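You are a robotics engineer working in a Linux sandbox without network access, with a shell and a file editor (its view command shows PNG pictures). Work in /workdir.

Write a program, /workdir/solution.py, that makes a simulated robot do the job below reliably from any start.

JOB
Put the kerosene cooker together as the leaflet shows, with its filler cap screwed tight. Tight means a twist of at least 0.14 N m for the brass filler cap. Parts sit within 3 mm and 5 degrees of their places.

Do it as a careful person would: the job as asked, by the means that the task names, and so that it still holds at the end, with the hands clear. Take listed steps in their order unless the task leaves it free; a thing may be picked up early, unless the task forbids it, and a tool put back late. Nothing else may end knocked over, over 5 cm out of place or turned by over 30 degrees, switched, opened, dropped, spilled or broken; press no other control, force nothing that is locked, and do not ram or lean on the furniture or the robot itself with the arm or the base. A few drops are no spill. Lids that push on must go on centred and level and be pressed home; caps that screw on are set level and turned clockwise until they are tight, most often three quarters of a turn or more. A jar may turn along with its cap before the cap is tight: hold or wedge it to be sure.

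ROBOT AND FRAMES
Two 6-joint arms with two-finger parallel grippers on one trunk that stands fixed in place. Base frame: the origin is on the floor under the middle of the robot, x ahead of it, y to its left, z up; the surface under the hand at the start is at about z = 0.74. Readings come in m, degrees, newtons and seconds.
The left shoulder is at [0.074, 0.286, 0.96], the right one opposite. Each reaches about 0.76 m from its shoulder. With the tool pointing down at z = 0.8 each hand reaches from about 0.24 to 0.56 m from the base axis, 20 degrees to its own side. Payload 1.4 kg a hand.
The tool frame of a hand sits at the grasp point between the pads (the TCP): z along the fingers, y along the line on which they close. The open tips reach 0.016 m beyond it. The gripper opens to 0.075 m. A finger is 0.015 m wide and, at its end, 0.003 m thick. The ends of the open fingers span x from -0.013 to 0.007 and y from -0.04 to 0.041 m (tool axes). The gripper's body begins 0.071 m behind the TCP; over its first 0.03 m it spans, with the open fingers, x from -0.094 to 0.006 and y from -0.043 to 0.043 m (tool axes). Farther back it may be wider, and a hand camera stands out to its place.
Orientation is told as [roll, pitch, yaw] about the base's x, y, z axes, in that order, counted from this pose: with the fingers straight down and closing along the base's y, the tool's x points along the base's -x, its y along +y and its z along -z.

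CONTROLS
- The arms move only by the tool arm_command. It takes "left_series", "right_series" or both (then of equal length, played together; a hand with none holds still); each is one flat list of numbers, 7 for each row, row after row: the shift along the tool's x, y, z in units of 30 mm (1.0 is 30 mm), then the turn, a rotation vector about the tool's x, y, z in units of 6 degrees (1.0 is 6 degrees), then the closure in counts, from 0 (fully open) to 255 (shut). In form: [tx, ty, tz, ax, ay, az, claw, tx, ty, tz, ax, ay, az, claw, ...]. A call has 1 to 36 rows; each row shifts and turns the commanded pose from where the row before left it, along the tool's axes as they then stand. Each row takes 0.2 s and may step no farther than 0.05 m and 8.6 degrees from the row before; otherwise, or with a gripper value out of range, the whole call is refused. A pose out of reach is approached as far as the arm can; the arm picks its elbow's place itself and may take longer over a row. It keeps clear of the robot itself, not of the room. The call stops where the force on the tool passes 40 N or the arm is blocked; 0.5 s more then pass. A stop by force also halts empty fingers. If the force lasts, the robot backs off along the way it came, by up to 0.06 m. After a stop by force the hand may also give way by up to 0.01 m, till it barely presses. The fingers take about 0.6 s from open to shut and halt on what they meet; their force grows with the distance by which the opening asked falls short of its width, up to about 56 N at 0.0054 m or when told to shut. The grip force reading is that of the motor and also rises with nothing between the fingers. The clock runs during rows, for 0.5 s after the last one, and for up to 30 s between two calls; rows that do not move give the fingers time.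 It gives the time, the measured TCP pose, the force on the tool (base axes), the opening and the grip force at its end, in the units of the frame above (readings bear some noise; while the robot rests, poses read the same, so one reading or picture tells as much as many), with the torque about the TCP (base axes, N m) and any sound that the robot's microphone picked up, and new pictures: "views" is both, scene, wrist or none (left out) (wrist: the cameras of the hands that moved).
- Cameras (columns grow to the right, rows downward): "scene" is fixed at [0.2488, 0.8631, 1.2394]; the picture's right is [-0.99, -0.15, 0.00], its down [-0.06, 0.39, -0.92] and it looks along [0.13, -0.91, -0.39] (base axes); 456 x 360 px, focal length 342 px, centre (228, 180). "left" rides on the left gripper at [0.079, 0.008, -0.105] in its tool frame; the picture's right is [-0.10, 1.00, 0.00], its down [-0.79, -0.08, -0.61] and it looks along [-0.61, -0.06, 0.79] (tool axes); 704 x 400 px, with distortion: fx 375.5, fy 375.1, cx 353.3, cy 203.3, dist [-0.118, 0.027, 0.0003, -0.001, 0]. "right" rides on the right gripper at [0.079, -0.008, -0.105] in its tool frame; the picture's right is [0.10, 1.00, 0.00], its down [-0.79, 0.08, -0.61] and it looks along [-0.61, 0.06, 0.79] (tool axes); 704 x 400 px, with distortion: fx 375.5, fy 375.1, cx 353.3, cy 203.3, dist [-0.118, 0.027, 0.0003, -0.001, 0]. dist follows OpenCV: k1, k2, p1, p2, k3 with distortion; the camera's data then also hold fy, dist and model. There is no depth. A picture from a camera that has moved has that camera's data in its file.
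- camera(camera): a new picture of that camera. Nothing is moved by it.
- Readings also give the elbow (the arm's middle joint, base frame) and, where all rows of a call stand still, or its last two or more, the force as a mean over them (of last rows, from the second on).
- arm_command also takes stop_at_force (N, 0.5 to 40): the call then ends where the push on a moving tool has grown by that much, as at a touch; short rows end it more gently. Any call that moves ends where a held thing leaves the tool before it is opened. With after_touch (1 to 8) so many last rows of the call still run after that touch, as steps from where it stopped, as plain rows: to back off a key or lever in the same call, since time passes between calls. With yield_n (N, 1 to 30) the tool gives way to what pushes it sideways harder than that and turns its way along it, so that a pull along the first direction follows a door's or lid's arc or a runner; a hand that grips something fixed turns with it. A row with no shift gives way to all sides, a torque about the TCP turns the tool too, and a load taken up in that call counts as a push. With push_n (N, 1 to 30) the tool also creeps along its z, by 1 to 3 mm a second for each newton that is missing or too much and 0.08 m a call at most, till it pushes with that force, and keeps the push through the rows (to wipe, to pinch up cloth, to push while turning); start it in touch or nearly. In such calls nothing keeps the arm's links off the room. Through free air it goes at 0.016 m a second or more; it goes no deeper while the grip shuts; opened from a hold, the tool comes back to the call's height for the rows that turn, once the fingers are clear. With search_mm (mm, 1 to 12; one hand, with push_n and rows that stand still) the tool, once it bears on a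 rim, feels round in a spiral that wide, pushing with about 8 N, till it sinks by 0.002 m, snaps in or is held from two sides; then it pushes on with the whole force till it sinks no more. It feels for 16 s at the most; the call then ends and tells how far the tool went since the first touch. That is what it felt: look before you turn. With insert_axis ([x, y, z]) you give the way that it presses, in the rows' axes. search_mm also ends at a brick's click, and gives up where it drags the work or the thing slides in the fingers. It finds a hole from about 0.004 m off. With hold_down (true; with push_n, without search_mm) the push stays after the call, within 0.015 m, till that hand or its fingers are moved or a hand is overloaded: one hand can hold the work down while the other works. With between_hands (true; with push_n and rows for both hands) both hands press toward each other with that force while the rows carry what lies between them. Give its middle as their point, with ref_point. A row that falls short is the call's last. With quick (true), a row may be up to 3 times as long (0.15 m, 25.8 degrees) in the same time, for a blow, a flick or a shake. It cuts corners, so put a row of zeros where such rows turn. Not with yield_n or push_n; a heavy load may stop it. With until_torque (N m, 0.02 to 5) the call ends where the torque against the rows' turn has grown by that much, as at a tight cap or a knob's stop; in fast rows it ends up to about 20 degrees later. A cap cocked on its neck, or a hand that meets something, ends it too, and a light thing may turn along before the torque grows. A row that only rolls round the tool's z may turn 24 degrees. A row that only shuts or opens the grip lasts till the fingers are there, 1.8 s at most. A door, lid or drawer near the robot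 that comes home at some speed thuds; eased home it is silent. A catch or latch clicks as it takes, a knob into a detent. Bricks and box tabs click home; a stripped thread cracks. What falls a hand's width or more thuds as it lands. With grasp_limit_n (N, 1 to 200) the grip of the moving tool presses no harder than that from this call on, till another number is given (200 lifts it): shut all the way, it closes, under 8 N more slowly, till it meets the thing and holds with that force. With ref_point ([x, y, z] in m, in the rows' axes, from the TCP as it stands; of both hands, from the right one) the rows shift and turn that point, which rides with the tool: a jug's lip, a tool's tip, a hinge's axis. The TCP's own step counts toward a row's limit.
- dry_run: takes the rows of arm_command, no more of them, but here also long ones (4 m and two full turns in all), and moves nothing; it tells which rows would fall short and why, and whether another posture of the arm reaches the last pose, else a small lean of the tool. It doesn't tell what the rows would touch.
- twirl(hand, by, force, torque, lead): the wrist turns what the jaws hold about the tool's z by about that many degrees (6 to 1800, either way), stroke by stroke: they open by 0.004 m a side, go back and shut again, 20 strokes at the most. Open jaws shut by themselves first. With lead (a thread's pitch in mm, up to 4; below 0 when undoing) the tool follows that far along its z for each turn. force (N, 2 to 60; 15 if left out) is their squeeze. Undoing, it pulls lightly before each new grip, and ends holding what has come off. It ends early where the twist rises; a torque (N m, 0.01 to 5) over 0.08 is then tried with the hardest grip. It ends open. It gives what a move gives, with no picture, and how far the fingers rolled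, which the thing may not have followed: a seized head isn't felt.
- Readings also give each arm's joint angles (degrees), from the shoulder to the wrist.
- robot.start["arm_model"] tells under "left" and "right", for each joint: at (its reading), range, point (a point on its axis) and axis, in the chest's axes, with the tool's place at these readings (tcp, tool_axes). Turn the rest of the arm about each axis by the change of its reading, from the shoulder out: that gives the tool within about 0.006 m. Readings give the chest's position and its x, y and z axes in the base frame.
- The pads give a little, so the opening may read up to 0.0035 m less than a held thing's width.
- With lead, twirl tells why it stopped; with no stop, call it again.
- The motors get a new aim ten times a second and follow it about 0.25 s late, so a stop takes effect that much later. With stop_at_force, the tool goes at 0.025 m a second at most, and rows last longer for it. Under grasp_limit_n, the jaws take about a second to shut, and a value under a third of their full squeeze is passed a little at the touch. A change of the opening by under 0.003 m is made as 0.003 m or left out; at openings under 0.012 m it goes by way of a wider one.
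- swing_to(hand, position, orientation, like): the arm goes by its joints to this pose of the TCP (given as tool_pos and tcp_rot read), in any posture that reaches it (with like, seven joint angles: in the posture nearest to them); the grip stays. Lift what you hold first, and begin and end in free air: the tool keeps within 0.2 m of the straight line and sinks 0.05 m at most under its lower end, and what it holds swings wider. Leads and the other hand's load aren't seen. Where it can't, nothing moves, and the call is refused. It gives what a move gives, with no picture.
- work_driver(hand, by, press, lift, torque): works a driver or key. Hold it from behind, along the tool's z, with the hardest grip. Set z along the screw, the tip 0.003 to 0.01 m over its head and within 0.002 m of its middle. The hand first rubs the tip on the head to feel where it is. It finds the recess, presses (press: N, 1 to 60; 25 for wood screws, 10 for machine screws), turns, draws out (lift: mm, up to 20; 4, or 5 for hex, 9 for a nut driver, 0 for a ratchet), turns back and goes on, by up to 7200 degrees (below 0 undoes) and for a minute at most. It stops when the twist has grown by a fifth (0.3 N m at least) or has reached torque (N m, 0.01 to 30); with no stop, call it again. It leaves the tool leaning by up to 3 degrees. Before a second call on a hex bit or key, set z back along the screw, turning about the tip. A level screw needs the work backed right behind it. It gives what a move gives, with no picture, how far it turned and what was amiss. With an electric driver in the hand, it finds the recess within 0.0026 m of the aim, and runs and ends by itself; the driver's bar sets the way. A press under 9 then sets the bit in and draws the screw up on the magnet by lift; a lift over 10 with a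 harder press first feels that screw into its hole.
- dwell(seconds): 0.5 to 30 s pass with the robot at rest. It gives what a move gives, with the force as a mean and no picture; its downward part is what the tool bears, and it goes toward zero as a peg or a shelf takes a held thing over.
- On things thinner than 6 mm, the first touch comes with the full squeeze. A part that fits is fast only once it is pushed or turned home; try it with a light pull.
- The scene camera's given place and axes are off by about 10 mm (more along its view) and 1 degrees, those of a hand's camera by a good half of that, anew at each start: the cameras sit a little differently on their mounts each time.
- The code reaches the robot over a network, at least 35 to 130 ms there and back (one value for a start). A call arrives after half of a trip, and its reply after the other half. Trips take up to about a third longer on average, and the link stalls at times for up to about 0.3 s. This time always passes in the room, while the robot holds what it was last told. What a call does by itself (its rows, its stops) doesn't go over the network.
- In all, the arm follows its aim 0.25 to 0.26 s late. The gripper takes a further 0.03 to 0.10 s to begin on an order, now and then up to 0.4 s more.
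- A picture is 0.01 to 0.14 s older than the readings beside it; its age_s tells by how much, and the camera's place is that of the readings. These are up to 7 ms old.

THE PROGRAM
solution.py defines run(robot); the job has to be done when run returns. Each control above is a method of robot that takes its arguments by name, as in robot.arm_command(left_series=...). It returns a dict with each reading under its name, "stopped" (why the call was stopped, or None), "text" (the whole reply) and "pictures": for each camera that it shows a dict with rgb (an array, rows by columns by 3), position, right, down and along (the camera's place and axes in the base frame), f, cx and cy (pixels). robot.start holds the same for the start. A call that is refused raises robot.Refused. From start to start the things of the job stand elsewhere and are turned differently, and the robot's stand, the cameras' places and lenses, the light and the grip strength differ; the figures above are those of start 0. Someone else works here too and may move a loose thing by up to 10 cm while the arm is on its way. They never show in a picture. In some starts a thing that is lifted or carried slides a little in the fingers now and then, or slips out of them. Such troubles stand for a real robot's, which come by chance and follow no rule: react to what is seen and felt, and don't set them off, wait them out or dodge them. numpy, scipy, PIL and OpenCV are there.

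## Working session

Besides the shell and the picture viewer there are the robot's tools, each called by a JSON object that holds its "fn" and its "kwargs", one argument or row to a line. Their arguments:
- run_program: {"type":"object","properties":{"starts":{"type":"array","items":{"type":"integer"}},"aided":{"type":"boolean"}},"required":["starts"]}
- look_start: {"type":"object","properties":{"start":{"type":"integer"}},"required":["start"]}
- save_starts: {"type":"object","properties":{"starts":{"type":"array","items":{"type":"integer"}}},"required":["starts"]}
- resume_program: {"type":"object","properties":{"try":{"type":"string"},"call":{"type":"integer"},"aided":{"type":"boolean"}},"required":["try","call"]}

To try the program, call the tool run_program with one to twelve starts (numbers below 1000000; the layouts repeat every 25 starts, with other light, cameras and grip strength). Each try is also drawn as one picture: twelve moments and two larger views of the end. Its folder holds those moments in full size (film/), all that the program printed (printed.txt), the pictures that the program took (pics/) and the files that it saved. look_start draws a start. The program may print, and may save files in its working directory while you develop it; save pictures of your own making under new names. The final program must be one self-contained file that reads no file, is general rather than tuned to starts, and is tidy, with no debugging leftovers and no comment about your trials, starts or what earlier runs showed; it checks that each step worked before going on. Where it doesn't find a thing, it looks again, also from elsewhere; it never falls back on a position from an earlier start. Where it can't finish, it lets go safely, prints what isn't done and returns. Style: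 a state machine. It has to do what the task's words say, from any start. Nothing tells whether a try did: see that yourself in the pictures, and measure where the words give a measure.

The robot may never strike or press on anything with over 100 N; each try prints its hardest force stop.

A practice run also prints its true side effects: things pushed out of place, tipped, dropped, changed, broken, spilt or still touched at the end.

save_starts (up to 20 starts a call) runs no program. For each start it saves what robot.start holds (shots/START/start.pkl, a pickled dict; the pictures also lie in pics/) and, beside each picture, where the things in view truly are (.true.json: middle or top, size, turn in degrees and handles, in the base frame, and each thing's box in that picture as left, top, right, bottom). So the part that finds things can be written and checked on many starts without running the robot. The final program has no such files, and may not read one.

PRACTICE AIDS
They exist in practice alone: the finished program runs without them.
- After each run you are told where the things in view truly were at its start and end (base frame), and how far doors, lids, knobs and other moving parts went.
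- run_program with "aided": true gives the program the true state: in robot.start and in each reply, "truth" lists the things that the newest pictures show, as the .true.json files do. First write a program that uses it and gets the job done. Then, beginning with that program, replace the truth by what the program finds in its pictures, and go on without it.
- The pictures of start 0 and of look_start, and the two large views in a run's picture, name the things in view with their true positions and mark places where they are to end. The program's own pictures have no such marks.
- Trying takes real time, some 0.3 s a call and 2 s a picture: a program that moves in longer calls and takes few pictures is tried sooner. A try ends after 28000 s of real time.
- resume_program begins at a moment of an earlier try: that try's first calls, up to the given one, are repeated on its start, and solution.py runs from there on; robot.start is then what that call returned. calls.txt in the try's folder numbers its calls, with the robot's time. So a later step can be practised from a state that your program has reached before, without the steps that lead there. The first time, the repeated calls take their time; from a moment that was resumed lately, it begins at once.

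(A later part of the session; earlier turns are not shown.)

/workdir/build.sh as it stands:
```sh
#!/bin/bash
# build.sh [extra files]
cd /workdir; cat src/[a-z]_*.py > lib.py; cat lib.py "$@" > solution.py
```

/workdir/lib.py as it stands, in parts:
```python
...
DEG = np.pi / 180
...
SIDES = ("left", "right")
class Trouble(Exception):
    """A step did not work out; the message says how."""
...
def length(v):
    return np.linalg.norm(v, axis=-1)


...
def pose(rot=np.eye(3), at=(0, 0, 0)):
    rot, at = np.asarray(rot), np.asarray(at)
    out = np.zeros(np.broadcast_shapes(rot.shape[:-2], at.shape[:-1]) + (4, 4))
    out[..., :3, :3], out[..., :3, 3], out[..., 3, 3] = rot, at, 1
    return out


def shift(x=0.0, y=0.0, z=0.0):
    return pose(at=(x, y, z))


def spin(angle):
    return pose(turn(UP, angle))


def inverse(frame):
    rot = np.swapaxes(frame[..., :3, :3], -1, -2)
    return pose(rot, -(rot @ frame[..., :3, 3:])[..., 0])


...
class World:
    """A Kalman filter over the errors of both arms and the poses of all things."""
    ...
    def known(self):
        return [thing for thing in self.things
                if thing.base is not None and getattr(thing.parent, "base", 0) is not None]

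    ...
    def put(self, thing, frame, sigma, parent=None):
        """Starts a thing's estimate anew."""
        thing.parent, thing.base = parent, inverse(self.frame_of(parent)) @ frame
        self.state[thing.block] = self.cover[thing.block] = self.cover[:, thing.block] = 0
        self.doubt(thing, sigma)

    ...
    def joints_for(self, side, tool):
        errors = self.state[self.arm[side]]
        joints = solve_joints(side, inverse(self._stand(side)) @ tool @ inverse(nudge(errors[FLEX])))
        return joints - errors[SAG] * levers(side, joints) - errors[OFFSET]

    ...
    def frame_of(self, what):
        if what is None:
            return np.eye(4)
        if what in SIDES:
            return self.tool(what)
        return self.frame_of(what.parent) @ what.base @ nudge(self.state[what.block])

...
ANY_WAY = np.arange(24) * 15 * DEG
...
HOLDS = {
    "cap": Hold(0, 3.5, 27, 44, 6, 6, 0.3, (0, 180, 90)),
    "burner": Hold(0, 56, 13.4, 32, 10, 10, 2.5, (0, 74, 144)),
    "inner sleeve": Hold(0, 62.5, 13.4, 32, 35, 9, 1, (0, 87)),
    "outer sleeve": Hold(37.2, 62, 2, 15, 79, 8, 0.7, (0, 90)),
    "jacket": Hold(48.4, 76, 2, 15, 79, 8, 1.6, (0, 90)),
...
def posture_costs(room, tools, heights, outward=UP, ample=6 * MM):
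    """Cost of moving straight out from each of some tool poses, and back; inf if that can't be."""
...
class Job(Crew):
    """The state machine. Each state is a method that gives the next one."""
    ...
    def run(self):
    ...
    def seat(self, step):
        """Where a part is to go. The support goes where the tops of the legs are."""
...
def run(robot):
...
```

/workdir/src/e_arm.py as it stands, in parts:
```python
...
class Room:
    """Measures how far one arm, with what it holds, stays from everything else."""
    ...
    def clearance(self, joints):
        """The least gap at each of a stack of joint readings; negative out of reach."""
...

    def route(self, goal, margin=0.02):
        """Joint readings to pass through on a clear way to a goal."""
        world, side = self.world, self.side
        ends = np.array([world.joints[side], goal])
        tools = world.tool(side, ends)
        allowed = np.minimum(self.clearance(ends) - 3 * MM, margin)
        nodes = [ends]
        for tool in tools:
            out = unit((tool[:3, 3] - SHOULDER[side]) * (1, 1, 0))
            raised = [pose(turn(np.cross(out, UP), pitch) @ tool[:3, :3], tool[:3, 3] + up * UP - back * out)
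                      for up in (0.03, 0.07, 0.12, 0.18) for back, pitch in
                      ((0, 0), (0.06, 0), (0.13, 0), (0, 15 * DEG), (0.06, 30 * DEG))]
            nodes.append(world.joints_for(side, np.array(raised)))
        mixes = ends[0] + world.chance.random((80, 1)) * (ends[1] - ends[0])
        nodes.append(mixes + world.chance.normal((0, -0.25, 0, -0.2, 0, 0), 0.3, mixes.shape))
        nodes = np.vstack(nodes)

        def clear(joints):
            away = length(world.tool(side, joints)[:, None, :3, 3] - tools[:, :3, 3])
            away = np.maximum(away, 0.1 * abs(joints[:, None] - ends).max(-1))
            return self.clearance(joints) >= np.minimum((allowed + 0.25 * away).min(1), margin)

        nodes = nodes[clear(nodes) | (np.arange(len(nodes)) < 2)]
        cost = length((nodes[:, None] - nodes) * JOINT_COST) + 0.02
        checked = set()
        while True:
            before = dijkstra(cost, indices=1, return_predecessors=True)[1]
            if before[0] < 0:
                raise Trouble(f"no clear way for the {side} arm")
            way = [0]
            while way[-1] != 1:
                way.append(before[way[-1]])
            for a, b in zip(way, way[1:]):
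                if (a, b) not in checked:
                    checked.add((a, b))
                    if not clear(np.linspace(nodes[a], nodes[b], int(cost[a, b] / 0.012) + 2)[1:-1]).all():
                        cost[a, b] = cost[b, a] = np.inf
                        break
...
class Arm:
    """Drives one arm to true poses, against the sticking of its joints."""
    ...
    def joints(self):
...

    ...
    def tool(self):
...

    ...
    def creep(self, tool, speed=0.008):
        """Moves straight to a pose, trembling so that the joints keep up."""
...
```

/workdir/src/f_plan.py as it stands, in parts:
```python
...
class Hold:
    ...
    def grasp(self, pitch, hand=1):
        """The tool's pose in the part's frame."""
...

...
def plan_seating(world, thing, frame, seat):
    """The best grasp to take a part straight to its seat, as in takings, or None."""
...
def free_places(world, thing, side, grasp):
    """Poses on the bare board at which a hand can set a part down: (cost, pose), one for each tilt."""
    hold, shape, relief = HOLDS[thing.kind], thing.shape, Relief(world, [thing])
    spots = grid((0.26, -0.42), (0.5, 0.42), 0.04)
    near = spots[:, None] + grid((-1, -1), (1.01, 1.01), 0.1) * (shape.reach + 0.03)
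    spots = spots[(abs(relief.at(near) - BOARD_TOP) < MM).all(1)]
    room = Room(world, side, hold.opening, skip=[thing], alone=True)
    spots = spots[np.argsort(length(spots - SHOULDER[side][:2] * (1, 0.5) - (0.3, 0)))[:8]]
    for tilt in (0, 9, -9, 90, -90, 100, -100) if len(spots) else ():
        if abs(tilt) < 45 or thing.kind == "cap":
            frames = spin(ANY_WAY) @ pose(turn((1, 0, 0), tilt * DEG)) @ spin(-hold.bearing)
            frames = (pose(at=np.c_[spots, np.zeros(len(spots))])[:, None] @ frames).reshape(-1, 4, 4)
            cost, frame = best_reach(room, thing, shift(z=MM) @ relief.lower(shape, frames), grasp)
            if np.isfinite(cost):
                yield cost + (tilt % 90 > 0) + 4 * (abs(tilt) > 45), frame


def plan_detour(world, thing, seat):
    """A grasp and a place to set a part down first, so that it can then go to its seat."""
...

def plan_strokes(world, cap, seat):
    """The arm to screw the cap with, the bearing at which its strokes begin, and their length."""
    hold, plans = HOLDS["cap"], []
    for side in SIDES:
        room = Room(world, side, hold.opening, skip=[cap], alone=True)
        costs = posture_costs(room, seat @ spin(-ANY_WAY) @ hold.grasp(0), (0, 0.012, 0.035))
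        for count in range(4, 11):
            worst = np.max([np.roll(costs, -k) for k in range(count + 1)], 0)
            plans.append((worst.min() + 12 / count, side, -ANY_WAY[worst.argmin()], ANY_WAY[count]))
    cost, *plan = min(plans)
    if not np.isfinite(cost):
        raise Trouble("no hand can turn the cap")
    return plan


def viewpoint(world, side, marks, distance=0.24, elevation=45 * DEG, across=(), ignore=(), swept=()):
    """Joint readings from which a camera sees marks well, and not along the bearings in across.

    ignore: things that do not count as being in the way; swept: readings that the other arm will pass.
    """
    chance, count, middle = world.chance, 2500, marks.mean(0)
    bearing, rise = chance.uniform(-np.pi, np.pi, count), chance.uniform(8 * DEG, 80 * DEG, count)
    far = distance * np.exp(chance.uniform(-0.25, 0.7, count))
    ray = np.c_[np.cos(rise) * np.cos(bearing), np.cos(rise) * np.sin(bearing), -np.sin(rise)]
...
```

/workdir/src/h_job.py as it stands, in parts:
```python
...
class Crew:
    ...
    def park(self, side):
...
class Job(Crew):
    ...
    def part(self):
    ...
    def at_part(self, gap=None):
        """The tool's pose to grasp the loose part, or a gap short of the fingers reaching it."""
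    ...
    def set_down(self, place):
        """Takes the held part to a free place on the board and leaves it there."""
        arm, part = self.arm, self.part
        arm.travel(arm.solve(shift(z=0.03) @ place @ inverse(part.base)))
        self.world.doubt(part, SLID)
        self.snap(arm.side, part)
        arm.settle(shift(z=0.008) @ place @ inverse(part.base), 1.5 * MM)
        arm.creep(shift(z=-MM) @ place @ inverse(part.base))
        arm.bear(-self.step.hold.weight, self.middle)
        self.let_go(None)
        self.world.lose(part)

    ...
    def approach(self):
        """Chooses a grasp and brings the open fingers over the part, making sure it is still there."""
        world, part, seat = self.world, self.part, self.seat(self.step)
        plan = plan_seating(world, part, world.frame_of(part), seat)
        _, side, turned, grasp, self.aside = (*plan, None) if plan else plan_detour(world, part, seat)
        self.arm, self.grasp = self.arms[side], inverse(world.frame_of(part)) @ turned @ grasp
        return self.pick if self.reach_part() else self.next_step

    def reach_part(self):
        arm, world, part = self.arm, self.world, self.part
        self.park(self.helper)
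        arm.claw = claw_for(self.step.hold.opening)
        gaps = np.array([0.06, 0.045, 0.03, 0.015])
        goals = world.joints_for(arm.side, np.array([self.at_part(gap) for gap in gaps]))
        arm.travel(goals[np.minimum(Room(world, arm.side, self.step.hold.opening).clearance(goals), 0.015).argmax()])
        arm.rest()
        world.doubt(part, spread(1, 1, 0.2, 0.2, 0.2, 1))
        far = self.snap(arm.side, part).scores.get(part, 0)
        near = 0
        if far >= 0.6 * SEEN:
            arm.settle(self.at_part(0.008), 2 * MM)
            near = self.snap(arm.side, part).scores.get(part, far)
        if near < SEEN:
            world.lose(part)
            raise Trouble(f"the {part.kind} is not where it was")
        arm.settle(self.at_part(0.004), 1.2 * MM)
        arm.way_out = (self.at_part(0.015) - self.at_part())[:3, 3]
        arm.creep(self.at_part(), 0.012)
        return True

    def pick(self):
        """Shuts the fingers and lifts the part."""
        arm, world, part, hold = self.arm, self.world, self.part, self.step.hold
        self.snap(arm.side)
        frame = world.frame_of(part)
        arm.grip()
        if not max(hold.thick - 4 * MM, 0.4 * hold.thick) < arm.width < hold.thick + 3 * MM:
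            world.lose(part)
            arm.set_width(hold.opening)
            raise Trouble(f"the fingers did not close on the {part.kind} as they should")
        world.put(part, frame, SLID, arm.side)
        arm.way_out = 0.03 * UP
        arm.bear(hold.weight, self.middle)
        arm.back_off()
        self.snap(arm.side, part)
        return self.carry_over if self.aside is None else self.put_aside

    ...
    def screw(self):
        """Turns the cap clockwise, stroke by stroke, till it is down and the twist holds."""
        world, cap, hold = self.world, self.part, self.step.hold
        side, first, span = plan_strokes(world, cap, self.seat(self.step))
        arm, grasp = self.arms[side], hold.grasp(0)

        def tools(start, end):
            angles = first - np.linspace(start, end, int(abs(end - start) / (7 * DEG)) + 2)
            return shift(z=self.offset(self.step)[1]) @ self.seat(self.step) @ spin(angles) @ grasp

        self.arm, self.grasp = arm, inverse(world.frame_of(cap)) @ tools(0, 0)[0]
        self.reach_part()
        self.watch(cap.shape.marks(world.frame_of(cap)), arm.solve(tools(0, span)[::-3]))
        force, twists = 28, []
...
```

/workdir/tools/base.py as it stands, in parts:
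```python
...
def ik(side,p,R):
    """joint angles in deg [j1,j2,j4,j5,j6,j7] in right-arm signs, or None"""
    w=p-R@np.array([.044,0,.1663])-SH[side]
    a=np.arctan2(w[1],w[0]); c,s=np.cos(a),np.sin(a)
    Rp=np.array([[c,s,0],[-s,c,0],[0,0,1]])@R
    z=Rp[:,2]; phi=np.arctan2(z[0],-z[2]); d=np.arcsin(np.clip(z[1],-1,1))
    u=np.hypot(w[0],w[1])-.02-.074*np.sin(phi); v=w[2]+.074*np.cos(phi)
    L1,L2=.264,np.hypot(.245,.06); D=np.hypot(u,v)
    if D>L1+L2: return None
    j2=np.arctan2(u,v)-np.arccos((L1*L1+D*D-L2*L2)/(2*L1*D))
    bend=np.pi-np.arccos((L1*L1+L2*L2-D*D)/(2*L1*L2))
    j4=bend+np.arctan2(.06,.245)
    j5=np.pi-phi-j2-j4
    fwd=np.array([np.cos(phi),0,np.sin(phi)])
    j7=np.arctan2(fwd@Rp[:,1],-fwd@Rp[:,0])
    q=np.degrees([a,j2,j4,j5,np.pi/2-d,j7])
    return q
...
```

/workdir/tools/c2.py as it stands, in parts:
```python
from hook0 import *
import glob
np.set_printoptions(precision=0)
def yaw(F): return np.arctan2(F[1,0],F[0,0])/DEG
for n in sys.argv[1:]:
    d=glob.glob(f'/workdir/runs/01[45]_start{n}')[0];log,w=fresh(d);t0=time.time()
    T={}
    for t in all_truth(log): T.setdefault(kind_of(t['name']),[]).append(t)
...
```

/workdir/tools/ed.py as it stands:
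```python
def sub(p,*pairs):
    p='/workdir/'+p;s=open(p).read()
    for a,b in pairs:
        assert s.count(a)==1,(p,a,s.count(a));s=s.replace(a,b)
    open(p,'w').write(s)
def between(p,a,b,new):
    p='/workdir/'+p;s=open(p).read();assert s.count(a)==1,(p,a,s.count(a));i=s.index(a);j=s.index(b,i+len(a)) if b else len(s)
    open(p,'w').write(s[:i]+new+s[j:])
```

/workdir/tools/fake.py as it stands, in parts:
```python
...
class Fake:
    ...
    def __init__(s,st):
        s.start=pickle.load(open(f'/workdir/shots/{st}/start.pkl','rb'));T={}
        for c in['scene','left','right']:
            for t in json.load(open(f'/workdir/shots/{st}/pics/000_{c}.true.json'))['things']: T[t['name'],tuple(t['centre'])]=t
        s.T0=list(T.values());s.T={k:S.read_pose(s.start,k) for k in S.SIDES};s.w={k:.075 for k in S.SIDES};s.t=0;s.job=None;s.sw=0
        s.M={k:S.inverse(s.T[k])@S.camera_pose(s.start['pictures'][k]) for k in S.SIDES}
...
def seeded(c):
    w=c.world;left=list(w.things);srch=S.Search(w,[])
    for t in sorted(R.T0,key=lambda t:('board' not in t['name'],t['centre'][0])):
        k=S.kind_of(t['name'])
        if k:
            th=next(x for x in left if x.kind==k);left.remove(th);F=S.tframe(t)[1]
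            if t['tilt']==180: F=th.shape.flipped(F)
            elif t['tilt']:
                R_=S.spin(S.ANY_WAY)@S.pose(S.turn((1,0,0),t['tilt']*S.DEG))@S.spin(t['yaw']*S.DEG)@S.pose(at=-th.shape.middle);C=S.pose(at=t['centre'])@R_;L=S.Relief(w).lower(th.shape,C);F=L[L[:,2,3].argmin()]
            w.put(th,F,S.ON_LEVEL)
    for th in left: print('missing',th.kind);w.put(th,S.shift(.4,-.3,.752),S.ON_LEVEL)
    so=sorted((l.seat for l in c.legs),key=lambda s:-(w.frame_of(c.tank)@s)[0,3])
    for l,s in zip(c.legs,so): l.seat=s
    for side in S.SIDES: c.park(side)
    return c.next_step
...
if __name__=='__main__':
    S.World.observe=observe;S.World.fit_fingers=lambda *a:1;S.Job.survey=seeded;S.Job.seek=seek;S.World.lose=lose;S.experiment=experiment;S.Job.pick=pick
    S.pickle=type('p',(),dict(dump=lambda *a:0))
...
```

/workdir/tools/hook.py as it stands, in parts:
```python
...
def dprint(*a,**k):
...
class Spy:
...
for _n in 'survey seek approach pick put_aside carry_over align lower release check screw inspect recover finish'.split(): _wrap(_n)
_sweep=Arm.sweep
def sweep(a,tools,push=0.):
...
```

```bash
cd /workdir/tools; python3 - <<'E'
from ed import *
sub('src/f_plan.py',('@ spin(-hold.bearing)','@ spin(-np.arctan2(grasp[1, 1], grasp[0, 1]))'))
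between('src/h_job.py','        plan = plan_seating(world, part, world.frame_of(part), seat)','        arm, world, part = self.arm, self.world, self.part\n        self.park','''        frame = world.frame_of(part)
        _, side, turned, grasp, *aside = plan_seating(world, part, frame, seat) or plan_detour(world, part, seat)
        self.arm, self.grasp = self.arms[side], inverse(frame) @ turned @ grasp
        self.aside = aside[0] @ inverse(turned) @ frame if aside else None
        self.reach_part()
        return self.pick

    def reach_part(self):
''')
sub('src/h_job.py',('''        arm.creep(self.at_part(), 0.012)
        return True
''','''        arm.creep(self.at_part(), 0.012)
'''))
between('src/h_job.py','''        arm, part = self.arm, self.part
        if self.aside is None:''','''        self.park(self.helper)
        self.set_down''','''        arm, part, place, self.aside = self.arm, self.part, self.aside, None
        if place is None:
            places = list(free_places(self.world, part, arm.side, inverse(part.base)))
            if not places:
                raise Trouble(f"no place to set the {part.kind} down")
            place = min(places, key=lambda pair: pair[0])[1]
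''')
sub('tools/fake.py',("S.World.observe=observe;","S.World.observe=observe;S.Arm.effort=lambda *a:0;"),
("    for th in left: print('missing',th.kind);w.put(th,S.shift(.4,-.3,.752),S.ON_LEVEL)","    for th in left: print('missing',th.kind);w.put(th,S.shift(.4,-.3,.752),S.ON_LEVEL)"),
("        s.T0=list(T.values());","""        import glob
        for d in glob.glob(f'/workdir/runs/01[45]_start{st}'):
            T={}
            for p in pickle.load(open(d+'/log.pkl','rb'))['pics']:
                for t in p['truth']: T[t['name'],tuple(np.round(t['centre'],2))]=t
        s.T0=list(T.values());"""))
E
cd ..; ./build.sh tools/hook.py; cd tools; export OMP_NUM_THREADS=1; for s in 0 1 2 3 4 5 6 7 8 9 10 11 12 13 14 15 16 17 18 19; do python3 fake.py $s | grep -v assembled | tr '\n' ' '; echo; done
```

```text
== 0 c410 p129 t839 cpu11 [] cap:r0 bur:r10 inn:l28 out:l36 jac:l36 leg:r20 leg:r28 leg:r10 leg:r10 sup:r20 cpu 11 
== 1   set at [ 340.  -180.   766.9] 99.99703413742516 Not done: cap, burner, inner sleeve, outer sleeve, jacket, leg, leg, leg, leg, support; no hand can turn the cap. c59 p17 t132 cpu5 ['c56:no hand can turn the cap', 'c56:no hand can turn the cap', 'c56:no hand can turn the cap', 'c56:no hand can turn the cap', 'c56:no hand can turn the cap', 'c56:no hand can turn the cap'] cap:r136 cap:r70 cpu 4 
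== 2 c411 p129 t835 cpu13 [] cap:r10 bur:l10 inn:l20 out:l20 jac:l28 leg:r28 leg:r44 leg:r28 leg:r20 sup:r28 cpu 13 
== 3 c414 p129 t831 cpu13 [] cap:r10 bur:l28 inn:l28 out:l36 jac:l36 leg:r10 leg:r20 leg:r10 leg:r20 sup:r20 cpu 13 
== 4   set at [ 340. -140.  752.] 0.007507037480410718 c433 p134 t886 cpu14 ['c14:no clear way for the right arm', 'c14:no clear way for the right arm'] cap:r10 cap:l20 bur:l10 inn:l20 out:l20 jac:l20 leg:l44 leg:r36 leg:r36 leg:r20 sup:l28 cpu 14 
== 5 c406 p129 t837 cpu13 [] cap:r10 bur:l10 inn:l20 out:l28 jac:l28 leg:r28 leg:r36 leg:r28 leg:r10 sup:r28 cpu 12 
== 6 c407 p129 t829 cpu11 [] cap:l10 bur:l20 inn:l20 out:l28 jac:l28 leg:r44 leg:l60 leg:r20 leg:r36 sup:r36 cpu 10 
== 7 c407 p129 t824 cpu10 [] cap:l36 bur:l10 inn:l20 out:l28 jac:l28 leg:l36 leg:l44 leg:r44 leg:r28 sup:r44 cpu 10 
== 8 c405 p129 t824 cpu10 [] cap:r0 bur:r20 inn:l36 out:l44 jac:l44 leg:r28 leg:r36 leg:r20 leg:r20 sup:r20 cpu 10 
== 9 c410 p129 t837 cpu10 [] cap:l10 bur:l20 inn:l20 out:l28 jac:l28 leg:r44 leg:l52 leg:r44 leg:r28 sup:l44 cpu 10 
== 10 c410 p129 t831 cpu12 [] cap:r36 bur:l20 inn:l28 out:l28 jac:l28 leg:r44 leg:l60 leg:r36 leg:r28 sup:r44 cpu 12 
== 11 c410 p129 t836 cpu14 [] cap:r0 bur:r10 inn:l36 out:l36 jac:r28 leg:r28 leg:r20 leg:r10 leg:r10 sup:r20 cpu 14 
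== 12 c407 p129 t830 cpu13 [] cap:r0 bur:r10 inn:r20 out:l44 jac:r28 leg:r20 leg:r28 leg:r10 leg:r20 sup:r10 cpu 12 
== 13 c407 p129 t836 cpu14 [] cap:r0 bur:r10 inn:l28 out:l36 jac:r28 leg:r20 leg:r28 leg:r10 leg:r20 sup:r20 cpu 14 
== 14 c405 p129 t831 cpu12 [] cap:r20 bur:l20 inn:l20 out:l28 jac:l28 leg:r44 leg:l60 leg:r28 leg:r36 sup:r36 cpu 12 
== 15 c408 p129 t826 cpu12 [] cap:r20 bur:l20 inn:l20 out:l28 jac:l28 leg:r44 leg:l60 leg:r36 leg:r28 sup:l36 cpu 12 
== 16 missing board c411 p129 t828 cpu14 [] cap:r0 bur:r10 inn:l28 out:l36 jac:l36 leg:r20 leg:r36 leg:r20 leg:r10 sup:r28 cpu 14 
== 17 c405 p129 t828 cpu13 [] cap:r20 bur:l20 inn:l28 out:l28 jac:l36 leg:r36 leg:r44 leg:r20 leg:r28 sup:r28 cpu 13 
== 18 c410 p129 t826 cpu11 [] cap:l36 bur:l20 inn:l20 out:l28 jac:l28 leg:r44 leg:l60 leg:r44 leg:r28 sup:r44 cpu 11 
== 19 c407 p129 t826 cpu13 [] cap:r36 bur:l20 inn:l20 out:l28 jac:l28 leg:r44 leg:l52 leg:r44 leg:r28 sup:r44 cpu 13 
```

```bash
cd /workdir/tools; export OMP_NUM_THREADS=1; cat > t7.py <<'E'
import fake;from fake import *
S.World.observe=observe;S.World.fit_fingers=lambda *a:1
for st in sys.argv[1:]:
    fake.R=R=Fake(int(st));S.SPY=S.Spy(R);c=S.Job(S.SPY);R.job=c;seeded(c);w=c.world;seat=c.seat(c.steps[0]);hold=S.HOLDS['cap'];print(st,seat[:3,3]*1e3)
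    for side in S.SIDES:
        room=S.Room(w,side,hold.opening,skip=[c.part],alone=True)
        for p in(0,10,20):
            T=seat@S.spin(-S.ANY_WAY)@hold.grasp(p*S.DEG)
            print(side,p,S.posture_costs(room,T,(0,.012,.035)))
        print(w.joints_for(side,seat@S.spin(-S.ANY_WAY[::4])@hold.grasp(0))/S.DEG)
E
python3 t7.py 1 4; python3 fake.py 4 >/dev/null; grep -v '^  p' dev.txt | head -12
```

```text
1 [443.  -11.7 817. ]
left 0 [inf inf inf inf inf inf inf inf 2.4 1.6 2.5 inf inf inf inf inf inf inf inf 2.8 1.6 2.3 inf inf]
left 10 [0.7 0.5 0.5 0.5 0.5 0.7 0.9 1.2 1.7 2.3 inf inf inf inf inf inf inf inf inf inf 2.4 1.7 1.3 0.9]
left 20 [0.3 0.1 0.  0.  0.1 0.2 0.5 0.8 1.6 inf inf inf inf inf inf inf inf inf inf inf inf 1.7 0.8 0.5]
[[   nan    nan    nan    nan    nan    nan]
 [   nan    nan    nan    nan    nan    nan]
 [ -44.1   60.4   45.9   73.4   90.4   76.9]
 [ -42.5   47.5   69.9   62.3   90.4  138.5]
 [ -37.    45.9   72.9   61.    90.4 -156. ]
 [ -34.    56.    54.4   69.4   90.4  -93. ]]
right 0 [inf inf 1.6 1.1 1.1 2.6 inf inf inf inf inf inf inf inf 2.4 1.1 1.1 1.7 inf inf inf inf inf inf]
right 10 [0.2 0.4 0.7 1.  1.5 4.1 inf inf inf inf inf inf inf inf 3.9 1.5 1.  0.7 0.4 0.2 0.1 0.1 0.1 0.1]
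right 20 [0.3 0.5 0.8 1.1 2.6 inf inf inf inf inf inf inf inf inf inf 2.4 1.1 0.8 0.5 0.2 0.1 0.  0.  0.1]
[[  33.9   66.8   33.5   79.4   89.7   34.9]
 [  31.7   51.7   62.5   65.7   89.7   92.7]
 [  34.8   42.6   78.8   58.4   89.6  155.8]
 [  40.4   44.    76.1   59.6   89.6 -138.6]
 [  42.1   55.3   55.7   68.8   89.6  -76.9]
 [  38.8   71.4   24.4   83.9   89.6  -20.2]]
4 [367.   88.3 817. ]
left 0 [0.1 0.  0.  0.  0.1 0.2 0.3 0.5 0.8 1.1 3.1 inf inf inf inf inf inf inf inf 1.6 0.9 0.6 0.4 0.2]
left 10 [0.1 0.  0.  0.  0.1 0.2 0.4 0.6 0.9 1.5 inf inf inf inf inf inf inf inf inf 2.5 1.1 0.8 0.5 0.3]
left 20 [0.2 0.1 0.  0.  0.1 0.3 0.6 0.9 1.2 2.3 inf inf inf inf inf inf inf inf inf 3.9 1.4 1.  0.7 0.4]
[[ -31.2   36.4   89.4   54.1   90.3  -30.2]
 [ -37.3   36.9   88.6   54.4   90.4   23.7]
 [ -41.2   30.    99.9   50.    90.4   79.8]
 [ -38.7   22.2  111.9   45.9   90.4  142.3]
 [ -31.2   21.7  112.7   45.6   90.3 -150.2]
 [ -27.8   29.   101.6   49.4   90.3  -86.8]]
right 0 [inf inf 2.5 1.7 2.7 inf inf inf inf inf inf inf inf 2.7 1.7 2.6 inf inf inf inf inf inf inf inf]
right 10 [1.  1.3 1.8 2.5 inf inf inf inf inf inf inf inf inf inf 2.5 1.8 1.3 1.  0.7 0.6 0.5 0.5 0.6 0.7]
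right 20 [0.5 0.8 1.7 inf inf inf inf inf inf inf inf inf inf inf inf 1.7 0.8 0.5 0.3 0.1 0.  0.  0.1 0.2]
[[   nan    nan    nan    nan    nan    nan]
 [  46.8   52.9   60.1   66.8   89.5  107.8]
 [  50.9   45.4   73.7   60.7   89.5  171.9]
 [  55.9   49.9   65.3   64.4   89.5 -123.1]
 [  56.2   65.9   35.    78.7   89.5  -62.8]
 [   nan    nan    nan    nan    nan    nan]]
approach [cap] c2 t6 cpu0 left q[ 33.7  -8.4 107.   66.5  92.2   8.4]
pick [cap] c9 t23 cpu1 right q[ -5.2   3.3 155.4  19.4  99.8  77.6]
carry_over [cap] c14 t30 cpu1 right q[ -5.2  -4.4 152.5  30.1  99.8  77.6]
  TROUBLE no clear way for the right arm
recover [cap] c14 t30 cpu1 right q[ -5.2  -4.4 152.5  30.1  99.8  77.6]
carry_over [cap] c14 t30 cpu1 right q[ -5.2  -4.4 152.5  30.1  99.8  77.6]
  TROUBLE no clear way for the right arm
recover [cap] c14 t30 cpu2 right q[ -5.2  -4.4 152.5  30.1  99.8  77.6]
put_aside [cap] c14 t30 cpu2 right q[ -5.2  -4.4 152.5  30.1  99.8  77.6]
approach [cap] c23 t53 cpu3 right q[ 29.7  22.7 119.1  28.2  89.7  -0.2]
pick [cap] c32 t77 cpu4 left q[-57.4  56.3  68.2  34.9  91.4   2.2]
carry_over [cap] c37 t84 cpu4 left q[-57.4  53.7  66.   39.7  91.4   2.3]
```

```bash
cd /workdir/tools; export OMP_NUM_THREADS=1; cat > t8.py <<'E'
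import fake;from fake import *
S.World.observe=observe;S.Arm.effort=lambda *a:0;S.World.fit_fingers=lambda *a:1;S.Job.survey=seeded;S.Job.seek=seek;S.World.lose=lose;S.experiment=experiment
r=S.Room.route
def route(room,goal,margin=.02):
    try: return r(room,goal,margin)
    except S.Trouble:
        e=np.array([room.world.joints[room.side],goal]);print(e/S.DEG,room.clearance(e)*1e3);print(room.clearance(np.linspace(*e,30))*1e3);print(room.world.tool(room.side,e)[:,:3,3]*1e3,room.floor)
        for t in room.world.known(): print(t.kind,room.world.frame_of(t)[:3,3]*1e3)
        sys.exit()
S.Room.route=route
fake.R=R=Fake(4);S.run(R)
E
python3 t8.py
```

```text
[[ -5.2  -4.4 152.5  30.1  99.8  77.6]
 [ 51.4  56.5  43.8  69.3  90.8   7.4]] [15.5 31. ]
[ 15.5   4.4  -0.9  -3.8  -6.5  -6.4  -6.5 -11.2   6.5  -9.9  -0.5  12.6  15.8  30.4  49.4  71.8  70.6  71.3  70.1  68.7  67.3  54.1  49.2  39.5  33.3  32.6  32.2  32.7  32.   31. ]
[[ 239.5 -302.2  802.8]
 [ 364.2   85.6  873.8]] 0.74
tank [443.  87. 752.]
board [403.  88. 752.]
cap [ 240. -306.  782.]
burner [389. 275. 752.]
inner sleeve [288. 475. 752.]
outer sleeve [479. 421. 752.]
jacket [528. 291. 752.]
leg [ 291. -255.  754.]
leg [ 361. -256.  754.]
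leg [ 431. -258.  754.]
leg [ 501. -259.  754.]
support [ 495. -110.  752.]
c14 p4 t30 cpu1 []
```

```bash
cd /workdir/tools; python3 - <<'E'
from ed import *
sub('src/e_arm.py',('''    def route(self, goal, margin=0.02):
        """Joint readings to pass through on a clear way to a goal."""
''','''    def route(self, goal, margin=0.02):
        """Joint readings to pass through on a clear way to a goal, with less margin if need be."""
        for part in (1, 1, 0.7, 0.5, 0.3):
            way = self._route(goal, part * margin)
            if way is not None:
                return way
        raise Trouble(f"no clear way for the {self.side} arm")

    def _route(self, goal, margin):
'''),
('''                raise Trouble(f"no clear way for the {side} arm")
''','''                return None
'''),
('''            nodes.append(world.joints_for(side, np.array(raised)))
''','''            strayed = pose(at=world.chance.uniform((-0.06, -0.06, 0.02), (0.06, 0.06, 0.2), (12, 3))) @ tool
            nodes.append(world.joints_for(side, np.vstack([raised, strayed])))
'''))
between('src/f_plan.py','def plan_strokes','def viewpoint','''def plan_strokes(world, cap, seat):
    """The arm and grasp to screw the cap with, the bearing at which strokes begin, and their length."""
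    hold, plans = HOLDS["cap"], []
    for side, pitch in itertools.product(SIDES, np.array([0, 8, 16]) * DEG):
        room, grasp = Room(world, side, hold.opening, skip=[cap], alone=True), hold.grasp(pitch)
        costs = posture_costs(room, seat @ spin(-ANY_WAY) @ grasp, (0, 0.012, 0.035))
        for count in range(4, 11):
            worst = np.max([np.roll(costs, -k) for k in range(count + 1)], 0)
            plans.append((worst.min() + 10 / count + 5 * pitch, side, grasp, -ANY_WAY[worst.argmin()],
                          ANY_WAY[count]))
    cost, *plan = min(plans, key=lambda plan: plan[0])
    if not np.isfinite(cost):
        raise Trouble("no hand can turn the cap")
    return plan


''')
sub('src/h_job.py',('''        side, first, span = plan_strokes(world, cap, self.seat(self.step))
        arm, grasp = self.arms[side], hold.grasp(0)
''','''        side, grasp, first, span = plan_strokes(world, cap, self.seat(self.step))
        arm = self.arms[side]
'''))
sub('tools/hook.py',("_sweep=Arm.sweep","""_ps=plan_strokes
def plan_strokes(*a):
    r=_ps(*a);dprint('  strokes',r[0],'pitch %.0f first %.0f span %.0f'%(np.arccos(-r[1][2,2])/DEG,r[2]/DEG,r[3]/DEG));return r
_sweep=Arm.sweep"""))
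E
cd ..; ./build.sh tools/hook.py; cd tools; export OMP_NUM_THREADS=1; for s in 0 1 4 6 ; do python3 fake.py $s | grep -v assembled | tr '\n' ' '; grep strokes dev.txt; done
```

```text
== 0 c405 p129 t819 cpu12 [] cap:r0 bur:r10 inn:l28 out:l36 jac:l36 leg:r20 leg:r28 leg:r10 leg:r10 sup:r20 cpu 12   strokes right pitch 0 first -255 span 135
== 1   set at [ 340.  -180.   766.9] 99.99703413742515 c429 p134 t872 cpu16 [] cap:r136 cap:r70 bur:l28 inn:l36 out:l36 jac:l44 leg:l60 leg:r36 leg:r36 leg:r20 sup:r36 cpu 16   strokes right pitch 8 first -255 span 135
== 4 c409 p129 t828 cpu16 [] cap:r10 bur:l10 inn:l20 out:l20 jac:l20 leg:l44 leg:r36 leg:r36 leg:r20 sup:l28 cpu 16   strokes left pitch 0 first -330 span 135
== 6 c408 p129 t818 cpu14 [] cap:l10 bur:l20 inn:l20 out:l28 jac:l28 leg:r44 leg:l60 leg:r20 leg:r36 sup:r36 cpu 14   strokes left pitch 0 first -330 span 135
```

{"fn": "run_program", "kwargs": {
  "starts": [0,5,7],
  "aided": true
}}

```text
start 0: the program ran to its end; ended at 1459 s after 550 calls; force stops 0; side effects: none; picture: runs/016_start0/film.png
truly, at the start (base frame, m): teal kerosene tank middle [0.44, -0.08, 0.787], turned -90.0 degrees; wick burner middle [0.297, 0.127, 0.791], turned -22.0 degrees; capped inner sleeve middle [0.286, 0.32, 0.791], turned -20.0 degrees; pierced outer sleeve middle [0.515, 0.26, 0.789], turned 37.0 degrees; red heat jacket middle [0.531, 0.119, 0.797], turned -168.0 degrees; cooker leg middle [0.295, -0.425, 0.827], turned -90.0 degrees; cooker leg middle [0.365, -0.425, 0.827], turned -90.0 degrees; cooker leg middle [0.435, -0.425, 0.827], turned -90.0 degrees; cooker leg middle [0.505, -0.425, 0.827], turned -90.0 degrees; black pan support middle [0.55, -0.297, 0.765], turned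 -62.0 degrees; brass filler cap middle [0.356, -0.239, 0.762], turned 10.0 degrees; cream work board middle [0.4, -0.08, 0.754], turned -90.0 degrees
truly, at the end (base frame, m): teal kerosene tank middle [0.44, -0.08, 0.787], turned -90.0 degrees; wick burner middle [0.44, -0.079, 0.846], turned -57.0 degrees; red heat jacket middle [0.44, -0.079, 0.896], turned -172.0 degrees; cooker leg middle [0.495, -0.025, 0.882], turned -34.0 degrees; cooker leg middle [0.373, -0.433, 0.828], turned -81.0 degrees; cooker leg middle [0.435, -0.425, 0.827], turned -90.0 degrees; cooker leg middle [0.505, -0.425, 0.827], turned -90.0 degrees; black pan support middle [0.55, -0.297, 0.765], turned -62.0 degrees; cream work board middle [0.4, -0.08, 0.754], turned -90.0 degrees
Not done: leg, leg, leg, support; no grasp takes the leg to its place.
c550 p156 t1459 cpu261 ['c495:the fingers did not close on the leg as they should', 'c539:the leg is not where it was', 'c549:no grasp takes the leg to its place', 'c549:no grasp takes the leg to its place', 'c549:no grasp takes the leg to its place', 'c549:no grasp takes the leg to its place']

start 5: the program ran to its end; ended at 2937 s after 1087 calls; force stops 0; side effects: none; picture: runs/016_start5/film.png
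truly, at the start (base frame, m): teal kerosene tank middle [0.438, 0.018, 0.787], turned -90.0 degrees; wick burner middle [0.353, 0.24, 0.791], turned -16.0 degrees; capped inner sleeve middle [0.401, 0.389, 0.791], turned 103.0 degrees; pierced outer sleeve middle [0.494, 0.335, 0.789], turned 13.0 degrees; red heat jacket middle [0.484, 0.203, 0.797], turned -90.0 degrees; cooker leg middle [0.29, -0.325, 0.827], turned -90.0 degrees; cooker leg middle [0.36, -0.326, 0.827], turned -90.0 degrees; cooker leg middle [0.43, -0.326, 0.827], turned -90.0 degrees; cooker leg middle [0.5, -0.327, 0.827], turned -90.0 degrees; black pan support middle [0.492, -0.213, 0.765], turned 72.0 degrees; brass filler cap middle [0.329, -0.138, 0.762], turned -19.0 degrees; cream work board middle [0.398, 0.019, 0.754], turned -90.0 degrees
truly, at the end (base frame, m): teal kerosene tank middle [0.438, 0.018, 0.787], turned -90.0 degrees; wick burner middle [0.438, 0.019, 0.846], turned -48.0 degrees; capped inner sleeve middle [0.437, 0.02, 0.89], turned 63.0 degrees; pierced outer sleeve middle [0.437, 0.02, 0.888], turned -51.0 degrees; red heat jacket middle [0.437, 0.02, 0.896], turned -127.0 degrees; cooker leg middle [0.494, 0.074, 0.882], turned -147.0 degrees; cooker leg middle [0.493, -0.036, 0.882], turned -79.0 degrees; cooker leg middle [0.384, 0.075, 0.882], turned -48.0 degrees; cooker leg middle [0.383, -0.035, 0.882], turned -47.0 degrees; black pan support middle [0.44, 0.02, 0.954], turned 90.0 degrees; brass filler cap middle [0.362, 0.019, 0.822], turned 12.0 degrees
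The cooker is assembled, its cap tight.
c1087 p336 t2937 cpu578 ['c47:the cap is not where it was', 'c406:the leg is not where it was', 'c483:the leg is not to be found', 'c527:the leg is not to be found', 'c649:the leg sits askew', 'c818:the leg does not go home', 'STOP946', 'c946:the leg slipped out of the fingers', 'STOP1027', 'c1027:the support slipped out of the fingers']

start 7: the program ran to its end; ended at 1397 s after 522 calls; force stops 0; side effects: none; picture: runs/016_start7/film.png
truly, at the start (base frame, m): teal kerosene tank middle [0.49, 0.117, 0.787], turned -90.0 degrees; wick burner middle [0.322, 0.318, 0.791], turned 82.0 degrees; capped inner sleeve middle [0.286, 0.427, 0.791], turned -16.0 degrees; pierced outer sleeve middle [0.571, 0.434, 0.789], turned -172.0 degrees; red heat jacket middle [0.568, 0.303, 0.797], turned 114.0 degrees; cooker leg middle [0.348, -0.229, 0.827], turned -90.0 degrees; cooker leg middle [0.418, -0.228, 0.827], turned -90.0 degrees; cooker leg middle [0.488, -0.228, 0.827], turned -90.0 degrees; cooker leg middle [0.558, -0.227, 0.827], turned -90.0 degrees; black pan support middle [0.625, -0.079, 0.765], turned 12.0 degrees; brass filler cap middle [0.401, -0.183, 0.762], turned 123.0 degrees; cream work board middle [0.45, 0.117, 0.754], turned -90.0 degrees
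truly, at the end (base frame, m): teal kerosene tank middle [0.489, 0.118, 0.787], turned -91.0 degrees; wick burner middle [0.488, 0.118, 0.846], turned 41.0 degrees; pierced outer sleeve middle [0.489, 0.117, 0.888], turned 147.0 degrees; red heat jacket middle [0.488, 0.118, 0.896], turned 100.0 degrees; cooker leg middle [0.348, -0.229, 0.827], turned -90.0 degrees; cooker leg middle [0.418, -0.228, 0.827], turned -90.0 degrees; cooker leg middle [0.488, -0.228, 0.827], turned -90.0 degrees; cooker leg middle [0.558, -0.227, 0.827], turned -90.0 degrees; black pan support middle [0.627, -0.079, 0.764], turned 12.0 degrees; brass filler cap middle [0.413, 0.119, 0.822], turned 160.0 degrees
Not done: leg, leg, leg, leg, support; the leg is not where it was.
c522 p133 t1397 cpu194 ['STOP185', 'c185:the left hand is held up', 'STOP203', 'c203:the left hand is held up', 'c456:the leg is not where it was', 'c465:the leg is not where it was', 'c474:the leg is not where it was', 'c492:the leg is not where it was', 'c501:the leg is not where it was', 'c521:the leg is not where it was']
```

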